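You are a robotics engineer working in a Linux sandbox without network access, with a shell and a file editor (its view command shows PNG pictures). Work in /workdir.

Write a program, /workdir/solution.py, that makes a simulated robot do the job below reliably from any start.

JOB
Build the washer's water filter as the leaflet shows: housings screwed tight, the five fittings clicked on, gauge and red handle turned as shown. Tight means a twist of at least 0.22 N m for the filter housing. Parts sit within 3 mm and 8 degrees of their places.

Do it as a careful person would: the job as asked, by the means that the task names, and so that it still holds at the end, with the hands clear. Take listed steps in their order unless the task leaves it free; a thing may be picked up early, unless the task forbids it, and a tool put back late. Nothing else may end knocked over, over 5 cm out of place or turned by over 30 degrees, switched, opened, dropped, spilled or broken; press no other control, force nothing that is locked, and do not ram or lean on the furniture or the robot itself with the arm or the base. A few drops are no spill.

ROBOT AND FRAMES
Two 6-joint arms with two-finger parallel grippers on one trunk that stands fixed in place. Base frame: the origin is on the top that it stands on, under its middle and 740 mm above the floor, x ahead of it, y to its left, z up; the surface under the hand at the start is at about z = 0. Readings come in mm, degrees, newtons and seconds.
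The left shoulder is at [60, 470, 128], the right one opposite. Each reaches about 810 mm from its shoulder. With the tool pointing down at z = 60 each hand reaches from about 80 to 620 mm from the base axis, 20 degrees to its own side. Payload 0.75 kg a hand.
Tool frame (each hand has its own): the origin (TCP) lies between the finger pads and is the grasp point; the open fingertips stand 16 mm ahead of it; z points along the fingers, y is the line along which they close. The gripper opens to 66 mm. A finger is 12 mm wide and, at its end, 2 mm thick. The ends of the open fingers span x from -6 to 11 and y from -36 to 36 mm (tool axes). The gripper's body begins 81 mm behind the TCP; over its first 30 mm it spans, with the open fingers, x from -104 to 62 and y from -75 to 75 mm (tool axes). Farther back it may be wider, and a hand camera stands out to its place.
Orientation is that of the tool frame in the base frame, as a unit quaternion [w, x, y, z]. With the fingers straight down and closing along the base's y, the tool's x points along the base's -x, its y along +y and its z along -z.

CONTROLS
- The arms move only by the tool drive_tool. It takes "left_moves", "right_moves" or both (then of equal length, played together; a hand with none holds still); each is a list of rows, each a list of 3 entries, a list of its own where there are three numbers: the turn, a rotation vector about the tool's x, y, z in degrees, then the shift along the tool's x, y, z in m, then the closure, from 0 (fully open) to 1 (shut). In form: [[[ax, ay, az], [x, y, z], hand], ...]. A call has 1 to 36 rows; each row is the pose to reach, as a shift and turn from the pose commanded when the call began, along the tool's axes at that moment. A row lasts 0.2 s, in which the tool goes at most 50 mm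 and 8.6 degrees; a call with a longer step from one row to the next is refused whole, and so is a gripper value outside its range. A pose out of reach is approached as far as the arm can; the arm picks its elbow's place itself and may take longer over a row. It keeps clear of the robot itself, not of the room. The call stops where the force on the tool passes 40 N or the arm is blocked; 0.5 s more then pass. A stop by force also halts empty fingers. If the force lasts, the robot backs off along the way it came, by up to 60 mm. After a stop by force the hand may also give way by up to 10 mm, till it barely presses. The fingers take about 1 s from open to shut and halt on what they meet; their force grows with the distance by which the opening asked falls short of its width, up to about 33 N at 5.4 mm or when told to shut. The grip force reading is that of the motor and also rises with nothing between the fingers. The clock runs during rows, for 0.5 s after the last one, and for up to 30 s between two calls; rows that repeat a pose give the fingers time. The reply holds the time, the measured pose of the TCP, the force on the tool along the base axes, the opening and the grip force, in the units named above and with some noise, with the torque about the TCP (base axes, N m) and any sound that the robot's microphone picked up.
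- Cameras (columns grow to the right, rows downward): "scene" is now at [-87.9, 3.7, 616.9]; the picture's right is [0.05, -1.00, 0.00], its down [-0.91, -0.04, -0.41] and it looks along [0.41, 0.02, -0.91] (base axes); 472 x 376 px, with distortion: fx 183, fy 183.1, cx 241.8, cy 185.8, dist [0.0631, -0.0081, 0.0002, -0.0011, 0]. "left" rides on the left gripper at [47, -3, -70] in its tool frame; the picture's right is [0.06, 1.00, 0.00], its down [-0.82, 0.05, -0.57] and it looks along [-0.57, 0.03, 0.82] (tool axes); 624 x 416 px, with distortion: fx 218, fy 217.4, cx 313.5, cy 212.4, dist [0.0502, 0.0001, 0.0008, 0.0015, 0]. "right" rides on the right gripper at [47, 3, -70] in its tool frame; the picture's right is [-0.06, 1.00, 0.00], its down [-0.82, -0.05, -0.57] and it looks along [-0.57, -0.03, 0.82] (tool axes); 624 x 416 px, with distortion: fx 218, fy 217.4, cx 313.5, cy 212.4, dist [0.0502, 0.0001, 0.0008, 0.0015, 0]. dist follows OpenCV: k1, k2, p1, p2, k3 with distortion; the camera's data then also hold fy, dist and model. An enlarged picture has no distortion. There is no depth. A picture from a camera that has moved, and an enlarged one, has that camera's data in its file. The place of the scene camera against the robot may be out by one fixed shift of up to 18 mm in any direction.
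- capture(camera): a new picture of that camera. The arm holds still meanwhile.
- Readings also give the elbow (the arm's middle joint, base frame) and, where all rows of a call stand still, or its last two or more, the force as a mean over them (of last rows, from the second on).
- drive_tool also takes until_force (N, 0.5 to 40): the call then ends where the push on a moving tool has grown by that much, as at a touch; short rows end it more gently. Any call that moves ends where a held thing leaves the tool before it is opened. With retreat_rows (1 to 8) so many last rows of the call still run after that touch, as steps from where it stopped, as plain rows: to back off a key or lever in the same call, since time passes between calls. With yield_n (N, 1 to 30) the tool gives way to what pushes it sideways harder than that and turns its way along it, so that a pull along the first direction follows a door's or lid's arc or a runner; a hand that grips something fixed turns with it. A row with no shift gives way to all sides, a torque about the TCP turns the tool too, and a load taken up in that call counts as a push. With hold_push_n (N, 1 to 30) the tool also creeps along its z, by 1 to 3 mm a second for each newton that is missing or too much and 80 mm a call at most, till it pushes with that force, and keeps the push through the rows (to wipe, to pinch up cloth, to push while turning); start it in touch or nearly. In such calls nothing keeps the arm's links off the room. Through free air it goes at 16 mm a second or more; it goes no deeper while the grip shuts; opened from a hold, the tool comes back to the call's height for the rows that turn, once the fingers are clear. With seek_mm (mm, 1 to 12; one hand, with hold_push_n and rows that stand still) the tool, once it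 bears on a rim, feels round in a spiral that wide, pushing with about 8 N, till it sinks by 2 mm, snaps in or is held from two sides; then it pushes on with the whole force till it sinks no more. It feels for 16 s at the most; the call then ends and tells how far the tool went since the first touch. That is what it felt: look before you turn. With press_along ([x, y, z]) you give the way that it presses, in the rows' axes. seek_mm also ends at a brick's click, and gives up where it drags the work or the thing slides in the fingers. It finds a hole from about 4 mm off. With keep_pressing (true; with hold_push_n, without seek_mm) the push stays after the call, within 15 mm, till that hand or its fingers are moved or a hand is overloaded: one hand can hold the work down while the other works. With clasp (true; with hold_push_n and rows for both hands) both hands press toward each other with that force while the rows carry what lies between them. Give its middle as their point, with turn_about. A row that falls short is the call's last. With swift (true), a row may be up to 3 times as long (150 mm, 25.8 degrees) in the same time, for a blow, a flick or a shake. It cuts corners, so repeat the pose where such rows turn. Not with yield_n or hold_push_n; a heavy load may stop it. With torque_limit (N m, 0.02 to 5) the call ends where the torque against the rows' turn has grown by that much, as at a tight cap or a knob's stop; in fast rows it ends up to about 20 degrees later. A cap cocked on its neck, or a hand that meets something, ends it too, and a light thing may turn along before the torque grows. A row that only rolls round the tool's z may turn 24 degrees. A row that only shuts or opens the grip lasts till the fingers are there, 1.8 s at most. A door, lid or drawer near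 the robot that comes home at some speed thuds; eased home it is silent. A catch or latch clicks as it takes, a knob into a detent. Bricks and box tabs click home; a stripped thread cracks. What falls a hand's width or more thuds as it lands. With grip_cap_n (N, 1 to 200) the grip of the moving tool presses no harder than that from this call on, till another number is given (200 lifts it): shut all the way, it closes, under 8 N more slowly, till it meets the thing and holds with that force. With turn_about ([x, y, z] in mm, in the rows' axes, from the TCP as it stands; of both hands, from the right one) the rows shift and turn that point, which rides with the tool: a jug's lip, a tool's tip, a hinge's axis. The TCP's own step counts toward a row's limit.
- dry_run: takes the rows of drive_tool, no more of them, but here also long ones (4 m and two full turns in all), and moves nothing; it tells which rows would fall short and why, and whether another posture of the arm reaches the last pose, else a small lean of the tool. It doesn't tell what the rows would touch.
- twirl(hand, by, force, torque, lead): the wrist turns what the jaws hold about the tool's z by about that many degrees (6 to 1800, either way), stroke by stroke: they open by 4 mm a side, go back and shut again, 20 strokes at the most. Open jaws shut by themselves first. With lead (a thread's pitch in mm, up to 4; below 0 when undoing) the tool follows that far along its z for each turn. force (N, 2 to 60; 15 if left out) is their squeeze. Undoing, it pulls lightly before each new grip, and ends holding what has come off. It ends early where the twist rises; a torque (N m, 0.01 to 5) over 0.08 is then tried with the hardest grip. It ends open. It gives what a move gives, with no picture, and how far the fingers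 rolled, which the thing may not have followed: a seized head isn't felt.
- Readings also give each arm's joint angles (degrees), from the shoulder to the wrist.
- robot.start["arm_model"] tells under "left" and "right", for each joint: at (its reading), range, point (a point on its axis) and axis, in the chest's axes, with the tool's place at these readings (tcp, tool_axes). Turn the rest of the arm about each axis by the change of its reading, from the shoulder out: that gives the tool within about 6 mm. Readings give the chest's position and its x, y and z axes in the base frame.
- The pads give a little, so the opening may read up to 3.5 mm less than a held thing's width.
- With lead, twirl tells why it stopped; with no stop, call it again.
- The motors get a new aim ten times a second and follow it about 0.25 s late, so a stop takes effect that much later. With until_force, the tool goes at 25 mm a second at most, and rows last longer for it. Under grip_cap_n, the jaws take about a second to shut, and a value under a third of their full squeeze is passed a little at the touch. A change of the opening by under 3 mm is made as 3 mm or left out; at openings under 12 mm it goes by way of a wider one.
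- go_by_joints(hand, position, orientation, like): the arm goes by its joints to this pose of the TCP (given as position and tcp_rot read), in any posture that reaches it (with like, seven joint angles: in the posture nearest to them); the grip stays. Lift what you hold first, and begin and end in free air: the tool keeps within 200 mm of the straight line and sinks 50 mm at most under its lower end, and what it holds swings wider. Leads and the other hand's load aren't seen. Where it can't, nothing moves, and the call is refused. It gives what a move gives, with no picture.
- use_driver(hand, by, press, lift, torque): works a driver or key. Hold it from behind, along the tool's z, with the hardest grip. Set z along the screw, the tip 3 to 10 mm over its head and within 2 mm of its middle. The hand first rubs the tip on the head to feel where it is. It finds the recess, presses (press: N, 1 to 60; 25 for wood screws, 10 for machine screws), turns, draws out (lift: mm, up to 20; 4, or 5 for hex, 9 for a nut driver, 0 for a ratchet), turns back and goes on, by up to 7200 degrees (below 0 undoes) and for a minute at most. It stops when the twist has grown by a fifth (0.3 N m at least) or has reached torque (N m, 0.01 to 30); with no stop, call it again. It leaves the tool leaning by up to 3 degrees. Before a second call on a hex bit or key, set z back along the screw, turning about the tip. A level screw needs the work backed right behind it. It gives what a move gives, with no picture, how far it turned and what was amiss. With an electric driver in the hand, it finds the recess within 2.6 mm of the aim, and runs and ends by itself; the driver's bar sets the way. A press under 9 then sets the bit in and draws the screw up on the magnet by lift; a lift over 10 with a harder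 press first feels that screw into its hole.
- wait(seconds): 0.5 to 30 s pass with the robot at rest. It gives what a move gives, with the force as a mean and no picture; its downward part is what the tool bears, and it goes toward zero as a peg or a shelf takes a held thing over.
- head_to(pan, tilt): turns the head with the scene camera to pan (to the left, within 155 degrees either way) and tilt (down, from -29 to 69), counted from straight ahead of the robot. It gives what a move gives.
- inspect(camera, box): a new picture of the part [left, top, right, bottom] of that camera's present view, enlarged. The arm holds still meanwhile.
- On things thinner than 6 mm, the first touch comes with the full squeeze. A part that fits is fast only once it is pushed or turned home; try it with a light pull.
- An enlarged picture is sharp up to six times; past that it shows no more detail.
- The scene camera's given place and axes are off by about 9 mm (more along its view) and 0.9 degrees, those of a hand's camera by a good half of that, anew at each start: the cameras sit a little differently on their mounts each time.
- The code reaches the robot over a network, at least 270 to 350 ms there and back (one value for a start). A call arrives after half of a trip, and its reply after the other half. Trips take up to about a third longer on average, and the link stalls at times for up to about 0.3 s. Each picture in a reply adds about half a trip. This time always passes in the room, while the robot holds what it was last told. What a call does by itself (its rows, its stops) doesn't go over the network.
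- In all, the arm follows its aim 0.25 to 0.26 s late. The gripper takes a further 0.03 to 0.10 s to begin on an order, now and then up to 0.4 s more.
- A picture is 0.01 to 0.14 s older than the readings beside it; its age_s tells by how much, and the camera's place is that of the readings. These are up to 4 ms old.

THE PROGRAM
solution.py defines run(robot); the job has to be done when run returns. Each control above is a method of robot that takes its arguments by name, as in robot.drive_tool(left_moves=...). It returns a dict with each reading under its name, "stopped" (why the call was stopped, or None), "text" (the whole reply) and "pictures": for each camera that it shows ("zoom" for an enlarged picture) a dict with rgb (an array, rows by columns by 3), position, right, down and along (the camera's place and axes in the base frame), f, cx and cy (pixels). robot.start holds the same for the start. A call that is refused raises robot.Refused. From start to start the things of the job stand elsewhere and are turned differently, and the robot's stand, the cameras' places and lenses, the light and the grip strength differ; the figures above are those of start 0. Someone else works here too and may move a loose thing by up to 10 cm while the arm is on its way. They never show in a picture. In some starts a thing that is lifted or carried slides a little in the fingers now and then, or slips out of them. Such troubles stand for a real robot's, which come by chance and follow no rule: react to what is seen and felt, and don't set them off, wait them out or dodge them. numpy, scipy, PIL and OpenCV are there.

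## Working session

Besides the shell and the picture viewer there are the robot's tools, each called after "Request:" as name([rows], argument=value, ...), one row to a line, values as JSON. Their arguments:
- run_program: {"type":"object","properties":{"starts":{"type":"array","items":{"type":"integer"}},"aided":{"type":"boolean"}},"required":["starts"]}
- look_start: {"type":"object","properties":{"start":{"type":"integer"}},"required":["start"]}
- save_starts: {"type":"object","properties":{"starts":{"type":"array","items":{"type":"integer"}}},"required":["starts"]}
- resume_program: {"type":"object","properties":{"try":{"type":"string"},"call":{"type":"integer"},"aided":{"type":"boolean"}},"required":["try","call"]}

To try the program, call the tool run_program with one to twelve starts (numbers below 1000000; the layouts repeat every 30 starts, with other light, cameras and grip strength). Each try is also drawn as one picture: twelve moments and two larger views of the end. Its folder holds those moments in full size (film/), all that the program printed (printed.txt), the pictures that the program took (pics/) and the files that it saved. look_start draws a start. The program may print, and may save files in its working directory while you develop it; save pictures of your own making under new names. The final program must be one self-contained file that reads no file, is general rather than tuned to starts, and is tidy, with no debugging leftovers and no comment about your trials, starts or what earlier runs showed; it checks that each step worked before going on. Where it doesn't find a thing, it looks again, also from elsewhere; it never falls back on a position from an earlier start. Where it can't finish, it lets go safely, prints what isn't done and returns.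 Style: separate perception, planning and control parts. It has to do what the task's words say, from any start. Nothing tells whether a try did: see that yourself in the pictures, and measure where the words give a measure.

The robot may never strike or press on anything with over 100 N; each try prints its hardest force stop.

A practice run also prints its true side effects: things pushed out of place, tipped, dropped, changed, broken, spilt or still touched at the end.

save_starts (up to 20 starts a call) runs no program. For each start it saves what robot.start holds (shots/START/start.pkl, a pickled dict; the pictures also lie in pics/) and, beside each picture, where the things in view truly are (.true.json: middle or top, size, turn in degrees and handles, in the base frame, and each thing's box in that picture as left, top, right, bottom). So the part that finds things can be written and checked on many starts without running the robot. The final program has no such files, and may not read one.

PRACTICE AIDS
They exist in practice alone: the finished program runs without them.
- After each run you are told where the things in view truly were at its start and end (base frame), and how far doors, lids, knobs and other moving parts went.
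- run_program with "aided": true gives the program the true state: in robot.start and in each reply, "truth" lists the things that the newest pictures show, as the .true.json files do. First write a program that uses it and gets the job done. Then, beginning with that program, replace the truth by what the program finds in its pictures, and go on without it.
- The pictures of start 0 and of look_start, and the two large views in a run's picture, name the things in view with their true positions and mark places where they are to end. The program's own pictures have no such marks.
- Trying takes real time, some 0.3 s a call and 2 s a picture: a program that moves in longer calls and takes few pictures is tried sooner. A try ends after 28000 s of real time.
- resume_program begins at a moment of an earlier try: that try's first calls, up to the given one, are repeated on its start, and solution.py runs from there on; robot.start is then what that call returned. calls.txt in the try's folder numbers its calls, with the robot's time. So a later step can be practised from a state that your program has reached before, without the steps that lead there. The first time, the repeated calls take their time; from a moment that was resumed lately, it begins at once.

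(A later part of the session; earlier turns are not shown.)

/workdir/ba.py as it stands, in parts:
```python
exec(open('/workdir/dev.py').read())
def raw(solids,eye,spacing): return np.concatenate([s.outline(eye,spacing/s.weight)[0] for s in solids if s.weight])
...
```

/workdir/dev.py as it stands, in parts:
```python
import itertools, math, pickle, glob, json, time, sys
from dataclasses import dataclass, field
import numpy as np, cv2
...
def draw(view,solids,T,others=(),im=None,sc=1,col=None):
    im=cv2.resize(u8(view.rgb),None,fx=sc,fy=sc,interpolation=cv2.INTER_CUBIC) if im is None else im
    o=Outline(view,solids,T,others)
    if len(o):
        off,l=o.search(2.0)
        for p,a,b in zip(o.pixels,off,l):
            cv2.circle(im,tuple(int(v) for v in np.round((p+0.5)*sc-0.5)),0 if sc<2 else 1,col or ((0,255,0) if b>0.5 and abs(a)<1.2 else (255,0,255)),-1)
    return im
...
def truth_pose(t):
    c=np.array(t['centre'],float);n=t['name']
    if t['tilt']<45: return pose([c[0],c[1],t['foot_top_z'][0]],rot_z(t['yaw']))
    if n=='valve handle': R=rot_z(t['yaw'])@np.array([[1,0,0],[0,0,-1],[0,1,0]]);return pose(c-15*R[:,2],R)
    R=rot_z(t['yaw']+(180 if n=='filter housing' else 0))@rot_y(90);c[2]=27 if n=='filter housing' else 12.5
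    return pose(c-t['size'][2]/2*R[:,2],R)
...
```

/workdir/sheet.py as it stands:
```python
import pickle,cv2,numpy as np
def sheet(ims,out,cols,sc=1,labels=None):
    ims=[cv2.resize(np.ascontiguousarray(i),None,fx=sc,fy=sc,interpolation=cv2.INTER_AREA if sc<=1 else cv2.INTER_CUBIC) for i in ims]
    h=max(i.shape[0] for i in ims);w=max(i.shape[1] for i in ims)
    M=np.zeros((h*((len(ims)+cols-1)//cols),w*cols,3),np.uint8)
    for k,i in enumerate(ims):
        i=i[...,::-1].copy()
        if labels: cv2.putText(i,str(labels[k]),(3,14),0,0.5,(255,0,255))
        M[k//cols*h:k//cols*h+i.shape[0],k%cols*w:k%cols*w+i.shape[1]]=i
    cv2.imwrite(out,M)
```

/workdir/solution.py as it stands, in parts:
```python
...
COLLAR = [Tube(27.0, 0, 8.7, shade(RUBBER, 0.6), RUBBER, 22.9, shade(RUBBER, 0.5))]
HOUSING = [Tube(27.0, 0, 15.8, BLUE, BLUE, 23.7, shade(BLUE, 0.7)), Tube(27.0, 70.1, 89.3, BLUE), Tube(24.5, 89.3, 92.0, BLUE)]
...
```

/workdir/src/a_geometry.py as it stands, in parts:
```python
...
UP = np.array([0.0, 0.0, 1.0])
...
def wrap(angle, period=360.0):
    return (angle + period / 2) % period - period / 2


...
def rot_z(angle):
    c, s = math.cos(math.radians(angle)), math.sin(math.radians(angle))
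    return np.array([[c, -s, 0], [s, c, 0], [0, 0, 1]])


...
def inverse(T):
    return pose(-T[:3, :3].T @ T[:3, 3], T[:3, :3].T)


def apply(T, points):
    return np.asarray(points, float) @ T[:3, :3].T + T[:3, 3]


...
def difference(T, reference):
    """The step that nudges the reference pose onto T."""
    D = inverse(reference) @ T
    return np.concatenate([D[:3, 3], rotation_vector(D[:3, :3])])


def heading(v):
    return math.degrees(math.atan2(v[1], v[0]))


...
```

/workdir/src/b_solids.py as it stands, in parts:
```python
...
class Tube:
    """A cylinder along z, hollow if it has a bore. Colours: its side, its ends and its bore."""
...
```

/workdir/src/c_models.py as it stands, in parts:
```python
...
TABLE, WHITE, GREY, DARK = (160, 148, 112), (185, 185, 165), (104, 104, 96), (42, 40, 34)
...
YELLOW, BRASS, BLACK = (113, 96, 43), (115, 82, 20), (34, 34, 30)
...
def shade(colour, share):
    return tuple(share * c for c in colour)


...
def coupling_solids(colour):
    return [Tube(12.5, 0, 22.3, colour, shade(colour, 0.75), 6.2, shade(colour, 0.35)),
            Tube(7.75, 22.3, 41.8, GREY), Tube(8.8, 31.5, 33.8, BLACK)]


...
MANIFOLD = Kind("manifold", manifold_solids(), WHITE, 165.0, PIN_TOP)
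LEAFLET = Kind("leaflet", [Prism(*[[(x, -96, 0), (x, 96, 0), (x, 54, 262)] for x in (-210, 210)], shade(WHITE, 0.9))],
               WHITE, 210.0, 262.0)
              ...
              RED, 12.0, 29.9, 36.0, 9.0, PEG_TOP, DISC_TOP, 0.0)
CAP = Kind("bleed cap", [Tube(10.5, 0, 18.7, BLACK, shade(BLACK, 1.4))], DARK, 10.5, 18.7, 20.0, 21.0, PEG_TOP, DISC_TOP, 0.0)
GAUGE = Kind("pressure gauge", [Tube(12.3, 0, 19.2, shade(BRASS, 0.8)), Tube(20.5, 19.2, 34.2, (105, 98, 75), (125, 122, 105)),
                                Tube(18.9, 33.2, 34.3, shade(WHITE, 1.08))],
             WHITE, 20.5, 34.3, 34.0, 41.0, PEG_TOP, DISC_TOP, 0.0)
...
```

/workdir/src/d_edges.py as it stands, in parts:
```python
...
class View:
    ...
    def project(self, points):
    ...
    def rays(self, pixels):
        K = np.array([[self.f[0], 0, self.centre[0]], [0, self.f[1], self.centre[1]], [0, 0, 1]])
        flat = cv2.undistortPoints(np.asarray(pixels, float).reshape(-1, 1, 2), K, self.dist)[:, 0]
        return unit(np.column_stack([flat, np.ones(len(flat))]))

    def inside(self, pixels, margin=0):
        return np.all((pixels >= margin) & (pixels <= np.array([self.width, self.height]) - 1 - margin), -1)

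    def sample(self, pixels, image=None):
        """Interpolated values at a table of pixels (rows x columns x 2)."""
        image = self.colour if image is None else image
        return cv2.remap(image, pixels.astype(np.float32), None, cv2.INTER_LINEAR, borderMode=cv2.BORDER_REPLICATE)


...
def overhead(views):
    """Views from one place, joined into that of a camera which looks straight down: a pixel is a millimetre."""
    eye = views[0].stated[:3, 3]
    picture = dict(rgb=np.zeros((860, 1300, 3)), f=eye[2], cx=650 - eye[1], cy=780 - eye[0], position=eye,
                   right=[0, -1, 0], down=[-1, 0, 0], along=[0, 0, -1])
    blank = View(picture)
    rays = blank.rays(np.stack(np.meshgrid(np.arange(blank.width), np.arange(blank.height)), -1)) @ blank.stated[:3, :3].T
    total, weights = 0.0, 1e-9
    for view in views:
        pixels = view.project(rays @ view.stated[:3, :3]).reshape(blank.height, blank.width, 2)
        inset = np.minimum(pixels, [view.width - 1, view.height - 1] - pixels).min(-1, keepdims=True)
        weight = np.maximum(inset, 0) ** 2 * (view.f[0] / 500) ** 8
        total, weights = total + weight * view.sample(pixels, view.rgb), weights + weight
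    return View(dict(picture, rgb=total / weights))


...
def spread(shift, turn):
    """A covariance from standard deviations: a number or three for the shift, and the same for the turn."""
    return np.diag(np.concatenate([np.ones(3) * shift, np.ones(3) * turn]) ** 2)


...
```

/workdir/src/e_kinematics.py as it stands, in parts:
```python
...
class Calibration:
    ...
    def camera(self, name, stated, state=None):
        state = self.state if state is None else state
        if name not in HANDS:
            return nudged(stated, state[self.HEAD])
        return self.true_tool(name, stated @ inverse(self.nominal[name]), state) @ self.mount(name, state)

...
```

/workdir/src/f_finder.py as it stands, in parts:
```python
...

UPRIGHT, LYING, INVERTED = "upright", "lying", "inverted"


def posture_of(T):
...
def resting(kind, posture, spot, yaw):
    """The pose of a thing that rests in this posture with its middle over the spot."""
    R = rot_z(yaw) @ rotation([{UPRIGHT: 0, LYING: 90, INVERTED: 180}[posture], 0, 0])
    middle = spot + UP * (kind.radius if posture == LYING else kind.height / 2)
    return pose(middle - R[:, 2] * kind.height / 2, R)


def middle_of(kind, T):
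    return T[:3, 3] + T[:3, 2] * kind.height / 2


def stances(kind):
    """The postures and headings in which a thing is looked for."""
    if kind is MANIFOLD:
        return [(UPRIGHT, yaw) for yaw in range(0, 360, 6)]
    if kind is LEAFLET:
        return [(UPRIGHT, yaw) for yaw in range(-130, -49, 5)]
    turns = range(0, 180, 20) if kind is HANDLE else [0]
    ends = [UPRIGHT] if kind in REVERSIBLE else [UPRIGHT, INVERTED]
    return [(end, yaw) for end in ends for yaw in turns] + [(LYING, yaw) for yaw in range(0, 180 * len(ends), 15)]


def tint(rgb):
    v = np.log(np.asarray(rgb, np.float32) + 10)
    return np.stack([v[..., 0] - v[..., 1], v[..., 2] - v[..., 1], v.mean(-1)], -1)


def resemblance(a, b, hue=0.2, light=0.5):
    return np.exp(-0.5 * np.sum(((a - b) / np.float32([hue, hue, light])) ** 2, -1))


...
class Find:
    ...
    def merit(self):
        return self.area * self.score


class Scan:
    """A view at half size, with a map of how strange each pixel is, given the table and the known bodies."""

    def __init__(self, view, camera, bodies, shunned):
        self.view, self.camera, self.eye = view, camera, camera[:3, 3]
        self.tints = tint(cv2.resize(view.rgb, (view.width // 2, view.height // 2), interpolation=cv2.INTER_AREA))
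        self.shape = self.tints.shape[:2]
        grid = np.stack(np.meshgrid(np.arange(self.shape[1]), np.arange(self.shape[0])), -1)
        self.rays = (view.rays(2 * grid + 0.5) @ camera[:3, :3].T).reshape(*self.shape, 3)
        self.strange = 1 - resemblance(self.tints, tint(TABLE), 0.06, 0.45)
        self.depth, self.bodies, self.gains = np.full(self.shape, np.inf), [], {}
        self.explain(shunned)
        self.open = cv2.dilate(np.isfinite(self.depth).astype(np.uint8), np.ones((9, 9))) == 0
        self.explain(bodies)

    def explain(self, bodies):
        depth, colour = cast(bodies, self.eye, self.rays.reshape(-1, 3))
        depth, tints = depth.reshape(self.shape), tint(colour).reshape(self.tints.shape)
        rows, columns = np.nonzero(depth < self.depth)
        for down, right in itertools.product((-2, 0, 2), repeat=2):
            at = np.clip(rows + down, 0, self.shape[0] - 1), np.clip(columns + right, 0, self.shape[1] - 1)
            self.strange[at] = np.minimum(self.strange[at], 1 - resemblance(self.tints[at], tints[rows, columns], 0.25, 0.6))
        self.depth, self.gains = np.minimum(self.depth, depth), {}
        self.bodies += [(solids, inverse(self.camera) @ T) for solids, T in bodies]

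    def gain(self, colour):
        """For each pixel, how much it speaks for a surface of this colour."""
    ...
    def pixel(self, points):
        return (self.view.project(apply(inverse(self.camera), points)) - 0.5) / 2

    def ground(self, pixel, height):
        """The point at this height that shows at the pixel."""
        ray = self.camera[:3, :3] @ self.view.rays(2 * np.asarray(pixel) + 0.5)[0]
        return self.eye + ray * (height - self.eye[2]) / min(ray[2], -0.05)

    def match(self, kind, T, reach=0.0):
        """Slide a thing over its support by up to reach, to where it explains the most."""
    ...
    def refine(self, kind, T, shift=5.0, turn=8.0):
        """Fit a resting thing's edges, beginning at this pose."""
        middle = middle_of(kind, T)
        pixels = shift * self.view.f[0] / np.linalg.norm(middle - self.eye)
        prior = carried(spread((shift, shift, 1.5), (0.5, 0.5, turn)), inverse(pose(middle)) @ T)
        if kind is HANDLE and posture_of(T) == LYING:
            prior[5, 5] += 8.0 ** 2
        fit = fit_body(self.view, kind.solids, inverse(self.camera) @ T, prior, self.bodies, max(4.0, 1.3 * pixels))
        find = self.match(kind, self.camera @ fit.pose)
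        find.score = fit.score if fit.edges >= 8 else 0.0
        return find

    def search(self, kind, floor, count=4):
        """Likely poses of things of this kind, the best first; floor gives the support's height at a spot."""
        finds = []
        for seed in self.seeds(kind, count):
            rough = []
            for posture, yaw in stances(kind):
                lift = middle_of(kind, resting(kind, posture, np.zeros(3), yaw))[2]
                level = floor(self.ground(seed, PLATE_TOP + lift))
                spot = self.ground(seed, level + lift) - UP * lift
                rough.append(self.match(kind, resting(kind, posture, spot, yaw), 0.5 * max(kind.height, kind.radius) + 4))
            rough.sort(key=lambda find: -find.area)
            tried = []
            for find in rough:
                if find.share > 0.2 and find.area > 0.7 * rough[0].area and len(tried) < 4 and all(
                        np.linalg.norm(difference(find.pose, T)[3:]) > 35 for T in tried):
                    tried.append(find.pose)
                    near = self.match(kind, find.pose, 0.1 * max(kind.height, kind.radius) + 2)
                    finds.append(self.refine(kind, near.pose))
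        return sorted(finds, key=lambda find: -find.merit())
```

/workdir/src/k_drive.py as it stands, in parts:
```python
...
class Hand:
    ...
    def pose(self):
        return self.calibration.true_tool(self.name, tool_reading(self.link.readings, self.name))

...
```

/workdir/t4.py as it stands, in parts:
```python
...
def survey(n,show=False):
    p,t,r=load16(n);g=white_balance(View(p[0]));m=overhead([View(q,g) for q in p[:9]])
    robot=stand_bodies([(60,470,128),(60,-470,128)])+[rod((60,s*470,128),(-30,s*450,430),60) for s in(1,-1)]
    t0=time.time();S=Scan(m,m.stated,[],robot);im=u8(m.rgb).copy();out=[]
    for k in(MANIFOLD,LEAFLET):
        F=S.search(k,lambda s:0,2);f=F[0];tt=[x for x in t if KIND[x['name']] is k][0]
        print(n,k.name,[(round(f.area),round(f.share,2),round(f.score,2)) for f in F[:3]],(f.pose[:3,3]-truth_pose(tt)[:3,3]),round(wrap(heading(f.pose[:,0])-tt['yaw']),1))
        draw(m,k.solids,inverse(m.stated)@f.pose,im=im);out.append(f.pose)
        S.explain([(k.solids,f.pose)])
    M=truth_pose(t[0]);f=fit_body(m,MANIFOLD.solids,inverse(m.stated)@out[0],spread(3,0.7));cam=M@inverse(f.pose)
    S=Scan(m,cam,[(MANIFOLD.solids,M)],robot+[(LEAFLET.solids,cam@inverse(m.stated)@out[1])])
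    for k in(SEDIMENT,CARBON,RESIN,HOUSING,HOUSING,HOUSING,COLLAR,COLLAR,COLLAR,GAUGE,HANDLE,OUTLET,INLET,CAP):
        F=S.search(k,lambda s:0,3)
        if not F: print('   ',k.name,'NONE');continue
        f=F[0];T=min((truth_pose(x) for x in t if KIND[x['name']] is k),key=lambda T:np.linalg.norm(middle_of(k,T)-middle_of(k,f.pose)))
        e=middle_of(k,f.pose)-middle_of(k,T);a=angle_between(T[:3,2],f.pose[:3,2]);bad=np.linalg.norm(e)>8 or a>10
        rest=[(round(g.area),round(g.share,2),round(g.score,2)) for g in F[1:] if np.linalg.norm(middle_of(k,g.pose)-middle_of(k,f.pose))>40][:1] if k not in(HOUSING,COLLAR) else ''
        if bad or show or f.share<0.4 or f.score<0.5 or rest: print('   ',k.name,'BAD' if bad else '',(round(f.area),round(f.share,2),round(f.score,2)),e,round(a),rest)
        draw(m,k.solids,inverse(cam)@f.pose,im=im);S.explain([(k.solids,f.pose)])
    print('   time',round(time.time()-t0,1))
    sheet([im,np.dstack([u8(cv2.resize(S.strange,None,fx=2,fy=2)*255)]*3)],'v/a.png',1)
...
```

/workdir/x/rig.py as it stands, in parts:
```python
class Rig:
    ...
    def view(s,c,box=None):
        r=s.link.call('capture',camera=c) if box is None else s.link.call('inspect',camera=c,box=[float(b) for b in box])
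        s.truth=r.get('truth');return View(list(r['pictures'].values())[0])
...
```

View /workdir/v/a.png

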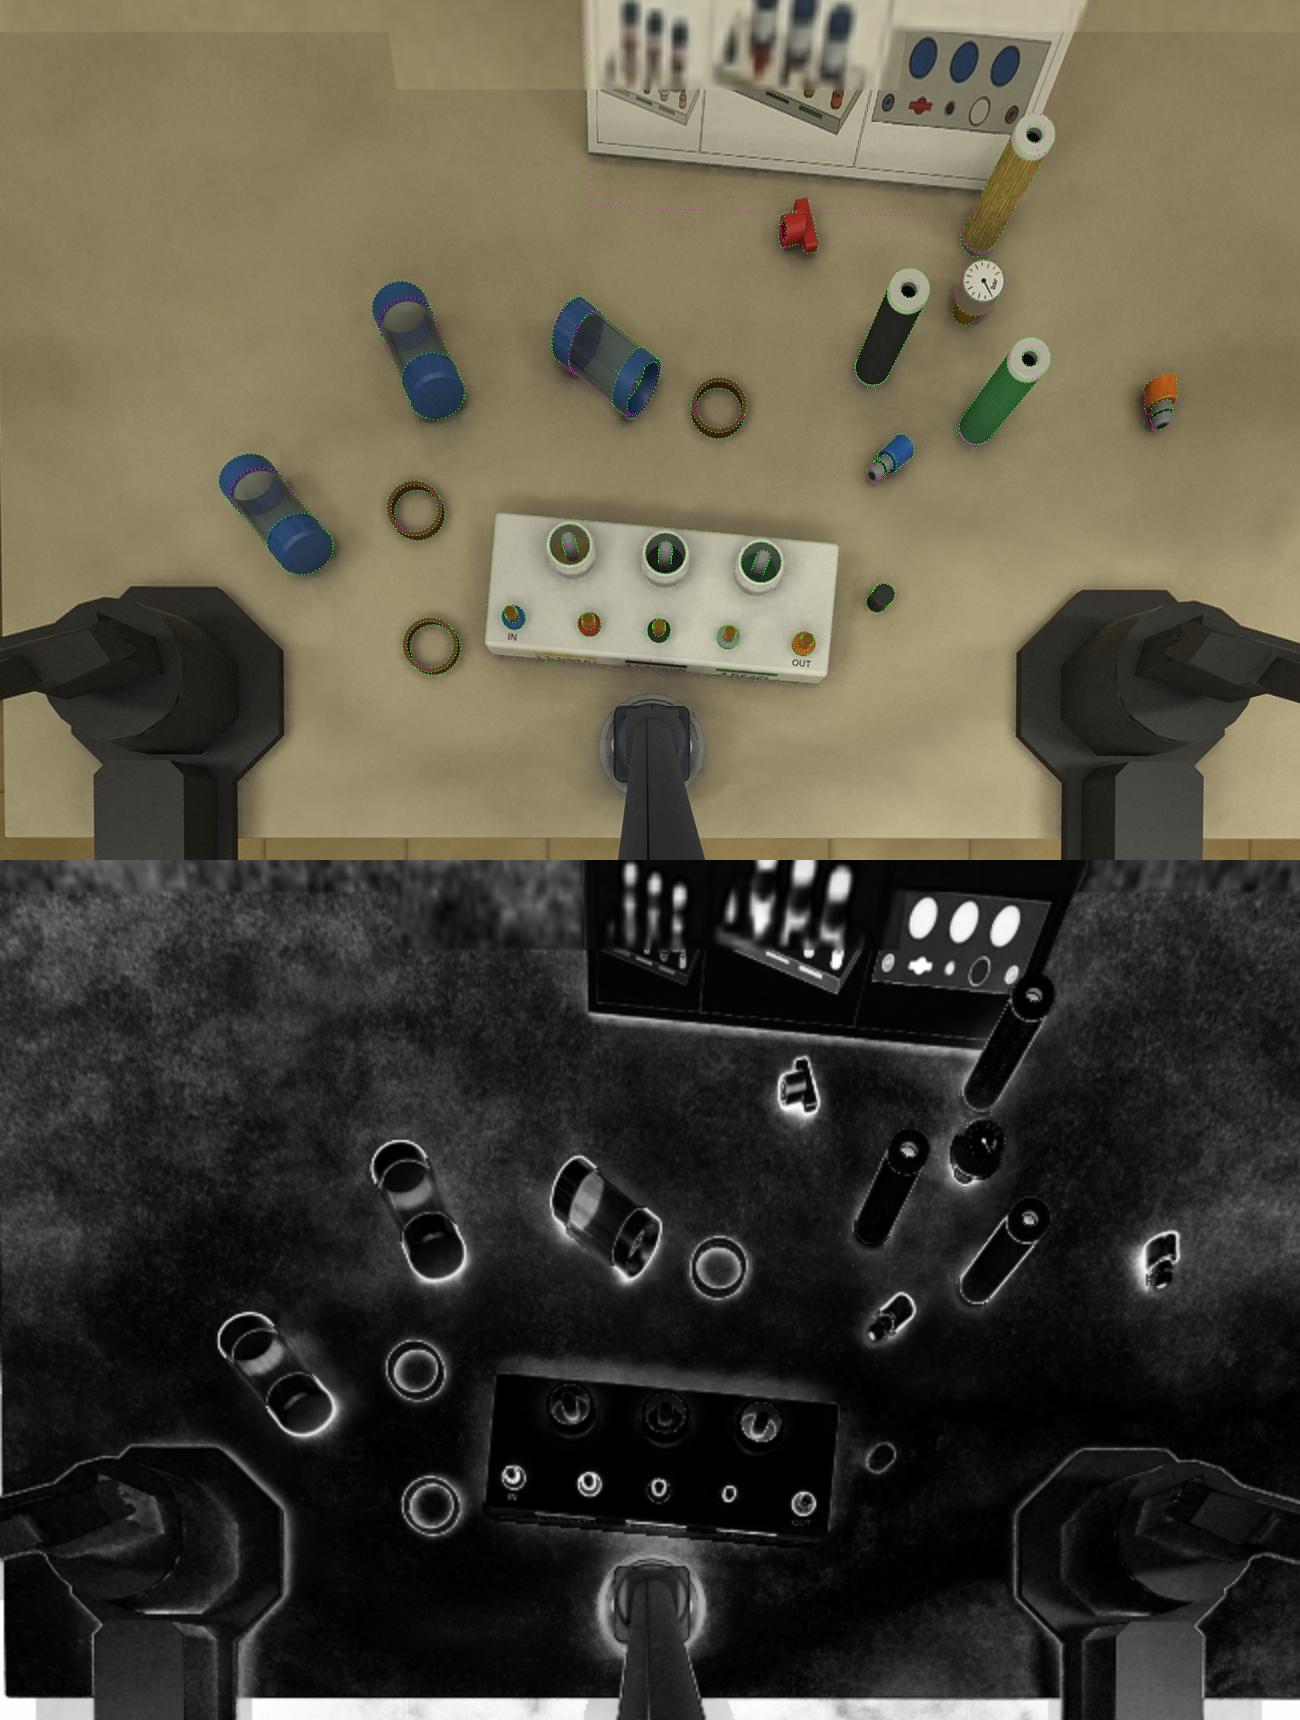

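```bash
cd /workdir && python3 - <<'E'
s=open('/workdir/src/f_finder.py').read()
s=s.replace('''                rough.append(self.match(kind, resting(kind, posture, spot, yaw), 0.5 * max(kind.height, kind.radius) + 4))
''','''                first = resting(kind, posture, spot, yaw)
                find = self.match(kind, first, reach)
                far = np.abs(find.pose - first).max() > 0.7 * reach
                rough.append(self.match(kind, find.pose, reach) if far else find)
''').replace('''        finds = []
''','''        finds, reach = [], 0.5 * max(kind.height, kind.radius) + 4
''').replace('''                    near = self.match(kind, find.pose, 0.1 * max(kind.height, kind.radius) + 2)
                    finds.append(self.refine(kind, near.pose))
''','''                    finds.append(self.refine(kind, self.match(kind, find.pose, 0.2 * reach + 2).pose, 4 + reach / 25))
''')
open('/workdir/src/f_finder.py','w').write(s)
E
sed -i 's/round(f.share,2)/round(float(f.share),2)/g; s/round(g.share,2)/round(float(g.share),2)/g' t4.py; python3 t4.py 1 2 3 4 5 8 10 11 12 16 18 19
```

```text
1 manifold [(38325, 0.84, 0.87), (31635, 0.69, 0.15), (32370, 0.61, 0.08)] [ -6.22 -17.96   5.04] 0.4
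1 leaflet [(48541, 0.68, 0.28), (40919, 0.53, 0.07), (40675, 0.45, 0.05)] [ 0.01 -8.49  1.45] 5.1
    bleed cap  (375, 0.71, 1.0) [ 0.89 -2.07 -0.41] 0 [(95, 0.38, 0.0)]
   time 6.8
2 manifold [(37477, 0.81, 0.32), (31010, 0.67, 0.13), (32603, 0.61, 0.07)] [-1.62 -0.95  1.05] -0.2
2 leaflet [(45557, 0.62, 0.2), (43059, 0.55, 0.08), (40196, 0.5, 0.07)] [-7.93  8.92 -1.34] 2.6
    carbon cartridge  (3538, 0.88, 0.89) [ 0.74  0.67 -0.62] 1 [(911, 0.22, 0.15)]
    bleed cap  (162, 0.53, 1.0) [-0.44  0.73 -0.02] 0 [(107, 0.4, 0.0)]
   time 6.8
3 manifold [(38400, 0.85, 0.67), (31036, 0.68, 0.13), (30527, 0.6, 0.08)] [-17.72 -27.41  -4.66] -0.3
3 leaflet [(61651, 0.74, 0.59), (51864, 0.57, 0.07), (38300, 0.27, 0.0)] [-20.3  -29.28  -1.73] 0.8
    sediment cartridge  (1465, 0.77, 0.88) [ 0.34 -0.33 -0.54] 1 [(2343, 0.55, 0.29)]
    carbon cartridge  (2930, 0.87, 0.9) [ 1.32 -0.68 -0.75] 1 [(1154, 0.28, 0.19)]
    bleed cap BAD (383, 0.71, 1.0) [ 1.09 -0.49 -0.81] 180 [(354, 0.48, 0.0)]
   time 6.4
4 manifold [(38350, 0.85, 0.88), (31010, 0.69, 0.17), (28951, 0.55, 0.12)] [25.55 -1.52 -2.55] -0.2
4 leaflet [(31825, 0.63, 0.3), (26508, 0.38, 0.1), (25135, 0.43, 0.08)] [33.71 -6.67  0.25] -0.5
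    sediment cartridge  (3189, 0.66, 0.67) [ 5.78 -2.52 -0.34] 1 [(378, 0.49, 0.96)]
   time 6.7
5 manifold [(37285, 0.8, 0.83), (30272, 0.66, 0.13), (31205, 0.61, 0.08)] [-6.17 -8.95 -4.73] 0.3
5 leaflet [(43673, 0.7, 0.48), (37278, 0.53, 0.11), (37842, 0.52, 0.06)] [-5.62 -8.6  -1.36] 0.3
    bleed cap BAD (377, 0.76, 1.0) [-0.9   1.03 -0.8 ] 180 [(100, 0.25, 0.0)]
   time 6.3
8 manifold [(38178, 0.82, 0.69), (30065, 0.65, 0.11), (28205, 0.54, 0.06)] [-4.41 -3.38  4.84] -0.2
8 leaflet [(37472, 0.66, 0.43), (37473, 0.66, 0.42), (29238, 0.47, 0.05)] [ 7.98 -8.65  0.75] 0.1
    bleed cap BAD (424, 0.71, 1.0) [-0.46 -0.52 -0.79] 180 [(93, 0.28, 0.0)]
   time 6.4
10 manifold [(39050, 0.87, 0.61), (31879, 0.72, 0.09), (37652, 0.7, 0.05)] [  7.11 -11.88   4.21] 0.4
10 leaflet [(64379, 0.7, 0.24), (63213, 0.64, 0.15), (58384, 0.56, 0.05)] [ 7.63 -5.12 -0.31] 1.5
    sediment cartridge  (2028, 0.79, 0.7) [ 2.41 -1.93 -0.18] 0 [(1338, 0.5, 0.23)]
    bleed cap  (557, 0.78, 1.0) [ 5.44 -2.37 -0.69] 0 [(56, 0.27, 0.0)]
   time 6.4
11 manifold [(38581, 0.82, 0.46), (31460, 0.68, 0.12), (29881, 0.57, 0.08)] [16.06  4.54  3.08] 0.1
11 leaflet [(44463, 0.56, 0.22), (39749, 0.5, 0.14), (37484, 0.46, 0.05)] [-5.09  7.95  0.29] 0.5
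    housing  (4419, 0.61, 0.48) [0.83 1.59 0.5 ] 1 
    bleed cap  (560, 0.76, 1.0) [ 2.71 -0.26 -0.51] 0 [(92, 0.49, 0.0)]
   time 6.1
12 manifold [(38147, 0.81, 0.88), (30602, 0.65, 0.17), (29158, 0.54, 0.13)] [ 2.57 -1.79  1.35] -0.7
12 leaflet [(32549, 0.46, 0.17), (35869, 0.62, 0.14), (35861, 0.6, 0.13)] [-42.99  13.1   -0.02] -36.4
    sediment cartridge  (1409, 0.76, 0.85) [-0.5   0.08 -0.53] 1 [(94, 0.33, 0.0)]
    carbon cartridge NONE
    pressure gauge  (1099, 0.6, 0.71) [-0.05 -0.12  0.33] 0 [(989, 0.42, 0.26)]
    bleed cap BAD (519, 0.66, 0.96) [ 1.72 -1.85 -0.53] 180 []
   time 5.8
16 manifold [(39080, 0.88, 0.88), (31980, 0.72, 0.18), (28284, 0.54, 0.11)] [ 2.57 -6.14 -0.27] -0.3
16 leaflet [(37391, 0.67, 0.18), (33951, 0.54, 0.12), (30017, 0.33, 0.08)] [ 7.45 -8.52  1.11] 2.5
    sediment cartridge  (2992, 0.79, 0.81) [ 0.93 -0.24 -0.49] 1 [(526, 0.45, 0.58)]
    carbon cartridge  (2841, 0.88, 0.9) [ 2.11  0.05 -0.68] 1 [(950, 0.24, 0.13)]
    bleed cap BAD (523, 0.79, 1.0) [ 0.5  -1.15 -0.71] 180 [(153, 0.53, 0.0)]
   time 6.2
18 manifold [(37428, 0.83, 0.75), (30776, 0.69, 0.11), (27894, 0.58, 0.09)] [-3.18  6.39  3.27] -0.4
18 leaflet [(42477, 0.69, 0.45), (42473, 0.69, 0.45), (34745, 0.51, 0.05)] [ 4.21 11.1  -0.89] 0.5
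    carbon cartridge  (3730, 0.89, 0.87) [ 2.19 -0.25 -0.94] 1 [(1075, 0.22, 0.16)]
    bleed cap BAD (499, 0.74, 1.0) [ 1.02 -0.71 -0.61] 180 [(80, 0.25, 0.0)]
   time 6.5
19 manifold [(37604, 0.8, 0.85), (30678, 0.66, 0.15), (29810, 0.55, 0.11)] [ 2.56 15.59 -0.55] -1.1
19 leaflet [(35357, 0.65, 0.19), (34707, 0.61, 0.13), (29583, 0.53, 0.12)] [4.16 7.71 0.86] 1.4
    carbon cartridge  (4007, 0.85, 0.78) [ 1.58 -3.22 -0.57] 1 [(980, 0.23, 0.16)]
    pressure gauge  (1256, 0.72, 0.37) [-1.03 -0.31  0.21] 0 []
    bleed cap  (465, 0.67, 1.0) [ 1.67 -1.63 -0.82] 0 [(106, 0.26, 0.0)]
   time 6.4
```

```bash
cd /workdir && python3 - <<'E'
s=open('/workdir/src/c_models.py').read()
s=s.replace("Tube(7.75, 22.3, 41.8, GREY), Tube(8.8","Tube(7.75, 22.3, 41.8, GREY, GREY, 4.0, BLACK), Tube(8.8").replace("Tube(8.8, 31.5, 33.8, BLACK)]","Tube(8.8, 31.5, 33.8, BLACK)]")
s=s.replace('''[Tube(10.5, 0, 18.7, BLACK, shade(BLACK, 1.4))], DARK, 10.5''','''[Tube(10.5, 0, 14, BLACK, shade(BLACK, 1.4), 6.2, shade(BLACK, 0.3)),
                         Tube(10.5, 14, 18.7, BLACK, shade(BLACK, 1.4))],
           DARK, 10.5''')
s=s.replace('''[Tube(12.3, 0, 19.2, shade(BRASS, 0.8)), Tube(20.5, 19.2, 34.2, (105, 98, 75), (125, 122, 105)),
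                                Tube(18.9''','''[Tube(12.3, 0, 19.2, shade(BRASS, 0.8), BRASS, 6.2, shade(BRASS, 0.3)),
                                Tube(20.5, 19.2, 34.2, (105, 98, 75), (125, 122, 105)), Tube(18.9''')
open('/workdir/src/c_models.py','w').write(s)
s=open('/workdir/src/f_finder.py').read()
s=s.replace("for yaw in range(-130, -49, 5)]","for yaw in range(-120, -59, 2)]")
s=s.replace('''        self.strange = 1 - resemblance(self.tints, tint(TABLE), 0.06, 0.45)
''','''        self.even_out(grid / self.shape[::-1] - 0.5)
        self.strange = 1 - resemblance(self.tints, tint(TABLE), 0.05, 0.45)
''')
s=s.replace('''        self.explain(bodies)

''','''        self.explain(bodies)
        spots = self.eye + self.rays * (self.eye[2] / np.maximum(-self.rays[..., 2:], 0.05))
        self.open &= (spots[..., 0] > -30) & (np.abs(spots[..., 1]) < 630)

    def even_out(self, places):
        """Take the light's slow changes, as the bare table shows them, out of the tints."""
        x, y = places[..., 0], places[..., 1]
        terms, off = np.stack([1 + 0 * x, x, y, x * x, x * y, y * y], -1), self.tints - tint(TABLE)
        bare = resemblance(off, 0, 0.04, 0.6) > 0.5
        factors = np.linalg.solve(terms[bare].T @ terms[bare] + 20 * np.eye(6), terms[bare].T @ off[bare])
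        self.tints = self.tints - (terms @ factors).astype(np.float32)

''',1)
s=s.replace('''    def __init__(self, view, camera, bodies, shunned):
        self.view, self.camera, self.eye = view, camera, camera[:3, 3]
''','''    def __init__(self, view, camera, bodies, shunned, doubt=1.0):
        self.view, self.camera, self.eye, self.doubt = view, camera, camera[:3, 3], doubt
''').replace("spread((shift, shift, 1.5), (0.5, 0.5, turn))","spread((shift, shift, 2 * self.doubt), (0.5 * self.doubt, 0.5 * self.doubt, turn))")
s=s.replace('''            rough.sort(key=lambda find: -find.area)
''','''            rough.sort(key=lambda find: -find.area)
            if kind is LEAFLET:
                finds.append(replace(self.match(kind, rough[0].pose, 20), score=1.0))
                continue
''')
s+='''

def dial_yaw(view, T):
    """By how much the gauge at T, in the camera's frame, is turned about its axis; None if its needle is unclear."""
    angles = np.radians(np.arange(360))
    spokes = np.linspace(4, 11.5, 12)[:, None, None] * np.stack([np.cos(angles), np.sin(angles), 0 * angles], 1)
    pixels = view.project(apply(T, spokes + UP * GAUGE.height))
    light = view.sample(pixels)[..., 0]
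    dark = np.percentile(1 - light / np.median(light), 25, axis=0)
    best = int(dark.argmax())
    near = best + np.arange(-10, 11)
    weights = np.maximum(dark[near % 360] - dark[best] / 2, 0)
    if not view.inside(pixels).all() or dark[best] < 0.12 or np.roll(dark, -best)[20:-20].max() > 0.6 * dark[best]:
        return None
    return wrap(weights @ near / weights.sum() - NEEDLE)
'''
s=s.replace('UPRIGHT, LYING, INVERTED = "upright", "lying", "inverted"\n','UPRIGHT, LYING, INVERTED = "upright", "lying", "inverted"\nNEEDLE = 225.0\n')
open('/workdir/src/f_finder.py','w').write(s)
s=open('/workdir/dev.py').read()
s=s.replace("import dataclass, field","import dataclass, field, replace")
open('/workdir/dev.py','w').write(s)
s=open('/workdir/t4.py').read()
s=s.replace("Scan(m,m.stated,[],robot)","Scan(m,m.stated,[],robot,4)").replace("        draw(m,k.solids,inverse(cam)@f.pose,im=im)","        if k is GAUGE:\n            y=dial_yaw(m,inverse(cam)@f.pose);print('    dial',y if y is None else wrap(y+heading(f.pose[:,0])-heading(T[:,0])))\n        draw(m,k.solids,inverse(cam)@f.pose,im=im)")
s=s.replace("f.share<0.4 or f.score<0.5 or rest","f.share<0.4 or f.score<0.5 or rest and rest[0][0]*rest[0][2]>0.15*f.merit()")
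open('/workdir/t4.py','w').write(s)
E
python3 t4.py 1 2 3 4 5 8 10 11 12 16 18 19
```

```text
1 manifold [(39085, 0.86, 0.88), (31980, 0.7, 0.2), (31111, 0.62, 0.09)] [ -7.56 -17.93   7.44] 0.4
1 leaflet [(51799, 0.64, 1.0), (-854, -0.12, 1.0)] [-29.61  -9.6    0.  ] -5.0
    dial 0.397048189822101
   time 7.3
2 manifold [(40014, 0.87, 0.9), (32958, 0.71, 0.17), (34230, 0.65, 0.11)] [-12.05   0.74  17.47] 0.3
2 leaflet [(51508, 0.73, 1.0), (50293, 0.68, 1.0)] [-4.17  8.06  0.  ] -1.0
    dial 0.4277583055525156
   time 7.9
3 manifold [(38835, 0.86, 0.87), (31122, 0.69, 0.17), (32928, 0.64, 0.07)] [-15.4  -27.37 -10.38] -0.4
3 leaflet [(62024, 0.74, 1.0), (55394, 0.66, 1.0)] [-29.92 -31.73   0.  ] 1.0
    sediment cartridge  (1470, 0.77, 0.87) [ 0.26 -0.6  -0.95] 1 [(2148, 0.55, 0.35)]
    dial 0.3401405404720208
    bleed cap  (364, 0.68, 1.0) [ 1.23 -0.6  -1.36] 0 [(430, 0.59, 0.6)]
   time 7.5
4 manifold [(39542, 0.88, 0.86), (32602, 0.72, 0.18), (34095, 0.64, 0.11)] [26.33 -1.32 -4.01] -0.0
4 leaflet [(40656, 0.77, 1.0), (33462, 0.5, 1.0)] [27.49 -0.42 -0.  ] -1.0
    dial 0.9923635403968092
   time 7.1
5 manifold [(40130, 0.86, 0.85), (33027, 0.71, 0.16), (28623, 0.59, 0.1)] [-4.28 -8.87 -7.94] 0.3
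5 leaflet [(48390, 0.73, 1.0), (47496, 0.69, 1.0)] [-21.99 -10.77   0.  ] 3.0
    dial -0.08087048325364776
   time 6.7
8 manifold [(40805, 0.88, 0.87), (32442, 0.72, 0.17), (26679, 0.58, 0.1)] [-8.53 -1.95 11.15] 0.1
8 leaflet [(44007, 0.75, 1.0), (38183, 0.65, 1.0)] [ 1.56 -7.82  0.  ] 2.0
    dial 0.1341352077551221
   time 6.8
10 manifold [(39455, 0.88, 0.87), (32091, 0.72, 0.19), (31541, 0.62, 0.1)] [  3.57 -12.69  12.11] 0.1
10 leaflet [(66255, 0.7, 1.0), (66094, 0.73, 1.0)] [-1.2  -9.12  0.  ] -2.0
    dial -0.23478583849276902
   time 7.0
11 manifold [(40778, 0.88, 0.87), (33123, 0.7, 0.15), (32518, 0.62, 0.1)] [ 9.91  4.71 13.01] 0.2
11 leaflet [(48262, 0.65, 1.0), (39678, 0.59, 1.0)] [-4.68 11.95  0.  ] -8.0
    housing  (3856, 0.53, 0.48) [1.08 1.62 0.51] 1 
    dial -0.003676998963328515
   time 6.6
12 manifold [(40552, 0.86, 0.88), (32317, 0.69, 0.17), (33473, 0.61, 0.11)] [ 2.28 -1.72  1.81] -0.7
12 leaflet [(41643, 0.71, 1.0), (41599, 0.73, 1.0)] [-5.06 -9.13 -0.  ] -1.0
    dial 0.574665735207617
   time 7.1
16 manifold [(39191, 0.88, 0.89), (32068, 0.72, 0.19), (32698, 0.6, 0.11)] [ 2.27 -6.08 -0.17] -0.3
16 leaflet [(42110, 0.72, 1.0), (21278, 0.19, 1.0)] [-1.14 -9.31  0.  ] 5.0
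    dial -0.6470414743905053
   time 7.0
18 manifold [(39948, 0.89, 0.83), (32183, 0.72, 0.17), (31407, 0.6, 0.11)] [-7.98  5.37 10.1 ] -0.0
18 leaflet [(46509, 0.7, 1.0), (46269, 0.72, 1.0)] [-14.93   8.09   0.  ] -1.0
    dial 1.150738387906415
   time 6.6
19 manifold [(41108, 0.88, 0.85), (33568, 0.72, 0.16), (33693, 0.63, 0.07)] [ 2.6  15.74 -0.58] -0.9
19 leaflet [(39452, 0.71, 1.0), (36922, 0.63, 1.0)] [-0.69  4.33  0.  ] -9.0
    pressure gauge  (1190, 0.68, 0.37) [-1.09 -0.25  0.35] 0 []
    dial -0.4718707566078706
   time 6.6
```

```bash
cd /workdir && python3 - <<'E'
s=open('/workdir/src/f_finder.py').read()
s=s.replace('''            if kind is LEAFLET:
                finds.append(replace(self.match(kind, rough[0].pose, 20), score=1.0))
                continue
''','').replace("range(-120, -59, 2)","range(-120, -59, 3)").replace("return self.area * self.score","return self.area * (self.score + 0.2)").replace("4 + reach / 25","4 + reach / 10")
open('/workdir/src/f_finder.py','w').write(s)
s=open('/workdir/t4.py').read()
s=s.replace("        if k is GAUGE:","        if show:\n            for g in F[1:]: draw(m,k.solids,inverse(cam)@g.pose,im=im,col=(255,0,0)) if np.linalg.norm(middle_of(k,g.pose)-middle_of(k,f.pose))>40 and k not in(HOUSING,COLLAR) else 0\n        if 0:")
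s=s.replace("        print(n,k.name","        if k is LEAFLET: f.pose0=f.pose;print(n,'leaflet',round(f.score,2),(truth_pose(t[0])@inverse(out[0])@f.pose)[:3,3]-truth_pose(tt)[:3,3],round(wrap(heading(f.pose[:,0])-tt['yaw']),1))\n        if 0:print(n,k.name")
open('/workdir/t4.py','w').write(s)
E
python3 t4.py 1 2 4 5 8 10 11 12 16 18 19 | grep -v time; python3 t4.py 3 >/dev/null
```

```text
1 leaflet 0.21 [-2.18  6.01  4.25] -3.3
2 leaflet 0.46 [13.77  6.28 -6.7 ] 0.5
4 leaflet 0.35 [ 0.35 -1.29 10.35] -1.4
5 leaflet 0.49 [-1.55 -1.76  9.41] 0.1
8 leaflet 0.43 [15.9  -7.43 -6.34] -0.1
10 leaflet 0.48 [15.45 -4.88 -6.67] -0.1
    sediment cartridge  (2019, 0.78, 0.69) [ 2.58 -1.34 -0.64] 1 [(1315, 0.48, 0.24)]
11 leaflet 0.45 [13.22  9.74 -6.45] 0.1
    housing  (5170, 0.71, 0.49) [1.06 1.61 0.57] 1 
12 leaflet 0.51 [-1.28  0.45  8.  ] -0.2
16 leaflet 0.22 [5.17 0.9  6.82] 3.6
18 leaflet 0.45 [14.17  5.48 -7.18] 0.1
19 leaflet 0.22 [-7.31 -6.85  7.66] -6.1
    pressure gauge  (1190, 0.68, 0.37) [-1.1  -0.23  0.39] 0 []
```

View /workdir/v/a.png

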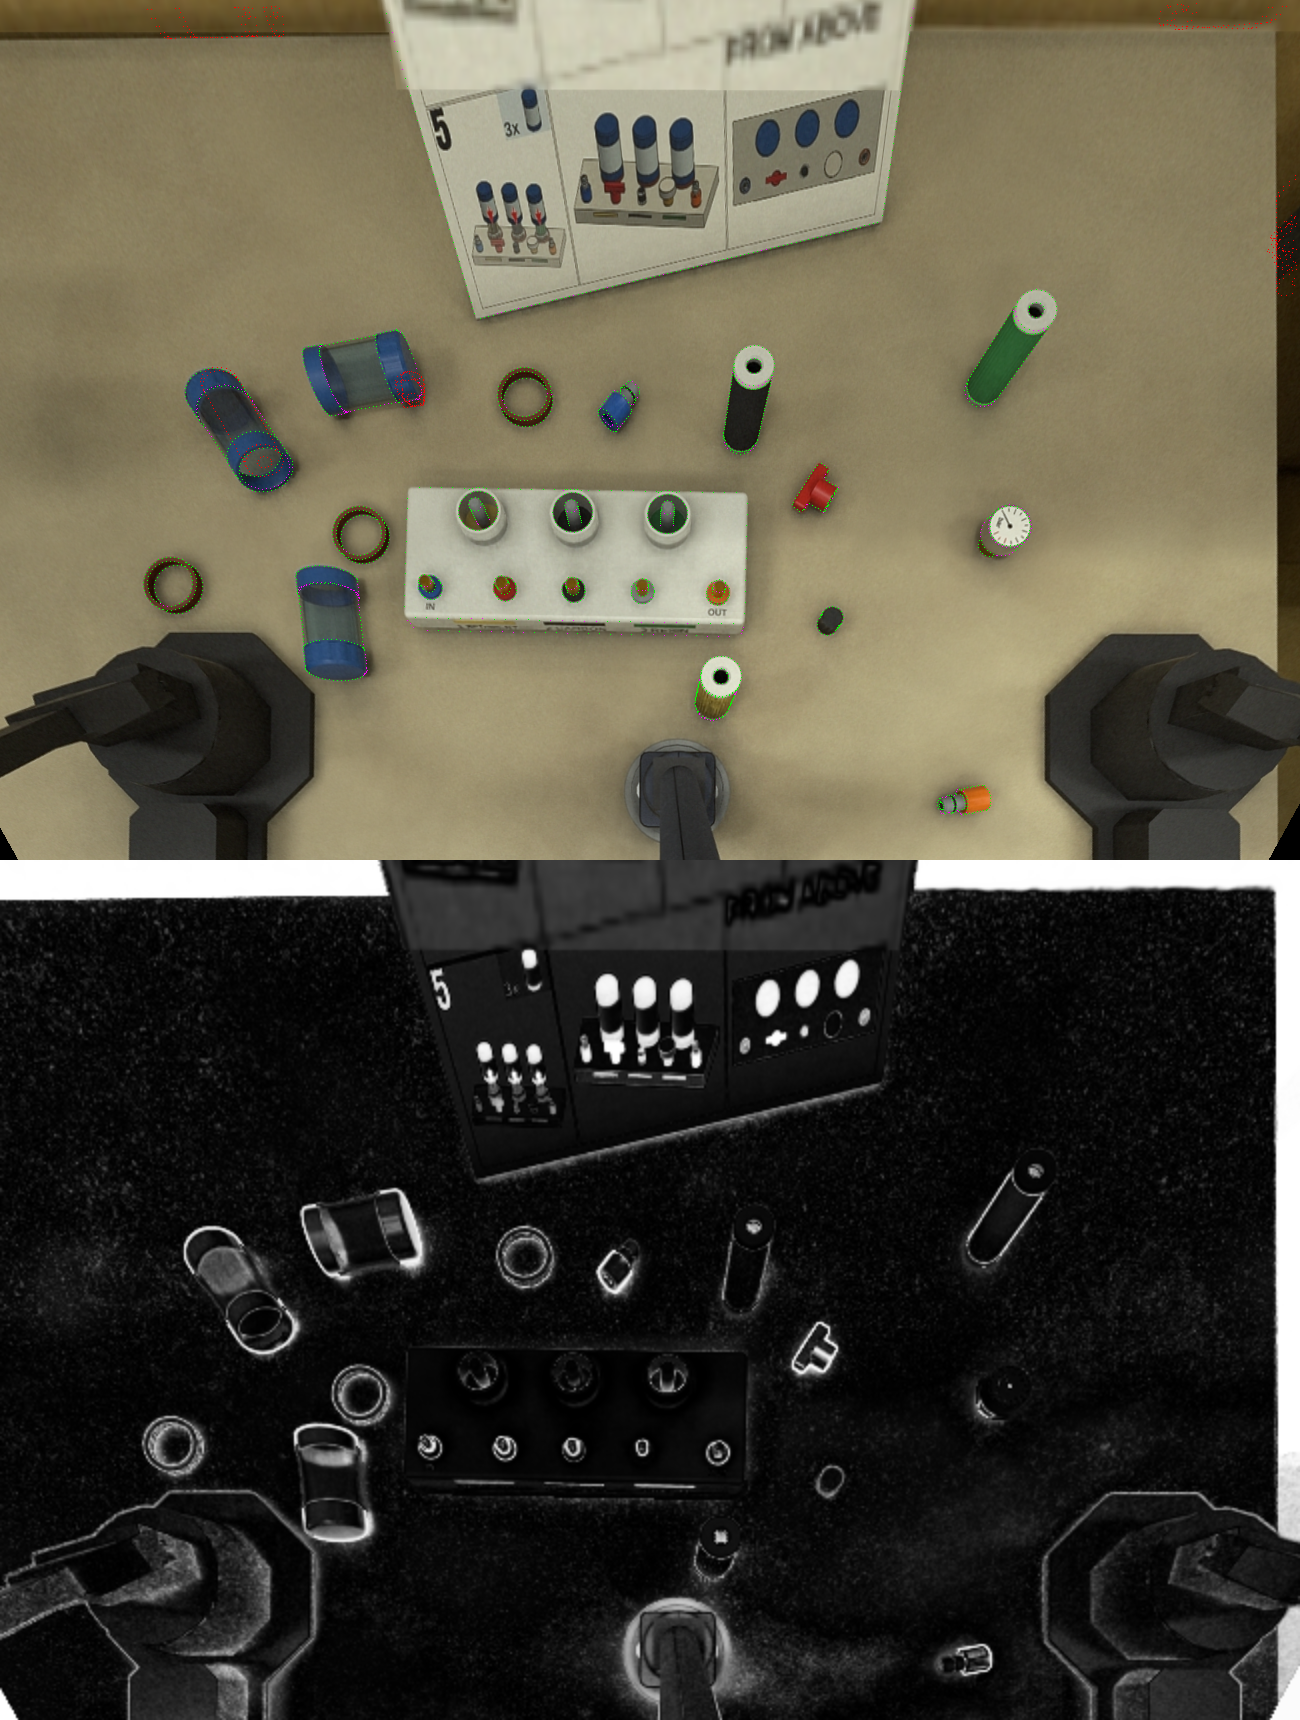

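```bash
cd /workdir && python3 - <<'E'
s=open('/workdir/src/f_finder.py').read()
s=s.replace('''        spots = self.eye + self.rays * (self.eye[2] / np.maximum(-self.rays[..., 2:], 0.05))
        self.open &= (spots[..., 0] > -30) & (np.abs(spots[..., 1]) < 630)
''','''
    def keep_to_table(self):
        """Look for things only within the outline of the largest bare area."""
        bare = cv2.erode(((self.strange < 0.3) & np.isinf(self.depth)).astype(np.uint8), np.ones((7, 7)))
        outline = max(cv2.findContours(bare, cv2.RETR_EXTERNAL, cv2.CHAIN_APPROX_SIMPLE)[0], key=cv2.contourArea)
        self.open &= cv2.fillConvexPoly(0 * bare, cv2.convexHull(outline), 1) > 0
''')
s=s.replace('''len(tried) < 4 and all(
                        np.linalg.norm(difference(find.pose, T)[3:]) > 35 for T in tried):''','''len(tried) < 5 and all(
                        np.linalg.norm(difference(find.pose, T)[3:]) > 600 / reach for T in tried):''')
open('/workdir/src/f_finder.py','w').write(s)
s=open('/workdir/src/d_edges.py').read()
s=s.replace("np.zeros((860, 1300, 3)), f=eye[2], cx=650 - eye[1]","np.zeros((900, 1340, 3)), f=eye[2], cx=670 - eye[1]")
open('/workdir/src/d_edges.py','w').write(s)
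s=open('/workdir/t4.py').read()
s=s.replace("    for k in(SEDIMENT,","    S.keep_to_table()\n    for k in(SEDIMENT,")
open('/workdir/t4.py','w').write(s)
E
python3 t4.py 1 2 3 4 5 8 10 11 12 16 18 19 | tr '\n' ' ' | sed 's/time [0-9.]*/&\n/g'
```

```text
1 leaflet 0.58 [1.39 4.01 5.85] 1.8    time 8.3
 2 leaflet 0.46 [13.71  6.31 -6.73] 0.5    time 8.6
 3 leaflet 0.6 [-0.58  0.16  9.65] -0.2    time 7.9
 4 leaflet 0.35 [ 0.36 -1.32 10.34] -1.4    time 7.7
 5 leaflet 0.5 [-1.6  -1.71  9.44] 0.2    time 7.4
 8 leaflet 0.43 [15.93 -7.43 -6.37] -0.1    time 7.5
 10 leaflet 0.41 [ 19.74   6.79 -12.66] 0.1    time 7.7
 11 leaflet 0.42 [ 23.17  14.86 -16.38] -0.3     housing  (5172, 0.71, 0.5) [1.22 1.68 0.39] 1      pressure gauge  (1258, 0.59, 0.53) [ 2.77 -0.31 -0.01] 0 [(417, 0.39, 0.35)]    time 7.7
 12 leaflet 0.52 [-1.29  0.42  8.23] -0.2    time 7.4
 16 leaflet 0.4 [-0.02 -1.74  7.51] -0.6    time 7.4
 18 leaflet 0.45 [14.17  5.48 -7.19] 0.1    time 7.8
 19 leaflet 0.22 [-7.32 -6.83  7.66] -6.1     pressure gauge  (1192, 0.69, 0.37) [-1.09 -0.25  0.36] 0 []    time 7.7
 
```

```bash
cd /workdir && python3 - <<'E'
s=open('/workdir/src/f_finder.py').read()
s=s.replace("len(tried) < 5 and","len(tried) < 3 + reach / 15 and").replace("600 / reach","min(40, 0.06 * 1e4 / reach)").replace("min(40, 0.06 * 1e4 / reach)","min(40, 350 / reach + 1)")
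open('/workdir/src/f_finder.py','w').write(s)
s=open('/workdir/src/c_models.py').read()
s=s.replace("(x, -96, 0), (x, 96, 0), (x, 54, 262)","(x, -96, 3), (x, 96, 0), (x, 50, 264)")
open('/workdir/src/c_models.py','w').write(s)
s=open('/workdir/t4.py').read()
s=s.replace("f.pose0=f.pose;print(n,'leaflet',round(f.score,2),(truth_pose(t[0])@inverse(out[0])@f.pose)[:3,3]-truth_pose(tt)[:3,3]","foot=S.ground(S.pixel(apply(f.pose,[0,-96,3])),3);f.pose=pose(foot-rot_z(heading(f.pose[:,0]))@[0,-96,3],rot_z(heading(f.pose[:,0])));print(n,'leaflet',round(f.score,2),(truth_pose(t[0])@inverse(out[0])@f.pose)[:3,3]-truth_pose(tt)[:3,3]")
open('/workdir/t4.py','w').write(s)
E
python3 t4.py 1 2 3 4 5 8 10 11 12 16 18 19 | tr '\n' ' ' | sed 's/time [0-9.]*/&\n/g'
```

```text
1 leaflet 0.58 [ 7.18  5.2  -3.13] 1.7    time 8.7
 2 leaflet 0.51 [ 20.27   1.15 -14.42] 0.3    time 9.9
 3 leaflet 0.61 [-9.13  0.46 16.16] -0.2    time 9.6
 4 leaflet 0.36 [ 4.66 -1.9   3.08] -1.2    time 8.9
 5 leaflet 0.49 [-6.56 -1.43 11.18] -0.1    time 8.9
 8 leaflet 0.48 [15.5  -1.82 -8.01] 0.9    time 8.3
 10 leaflet 0.48 [ 19.45  -5.66 -14.73] -0.1    time 8.6
 11 leaflet 0.44 [ 19.03   0.24 -15.74] 0.1     housing  (5169, 0.71, 0.49) [1.12 1.66 0.52] 1     time 9.0
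 12 leaflet 0.52 [ 6.74  0.38 -1.84] -0.5    time 8.4
 16 leaflet 0.4 [ 0.43 -1.79  4.45] -0.5    time 8.2
 18 leaflet 0.5 [ 9.    0.59 -4.06] -0.4    time 8.9
 19 leaflet 0.43 [ 8.32 -2.56 -1.64] -1.2     pressure gauge  (1192, 0.69, 0.37) [-1.09 -0.25  0.36] 0 []    time 8.4
 
```

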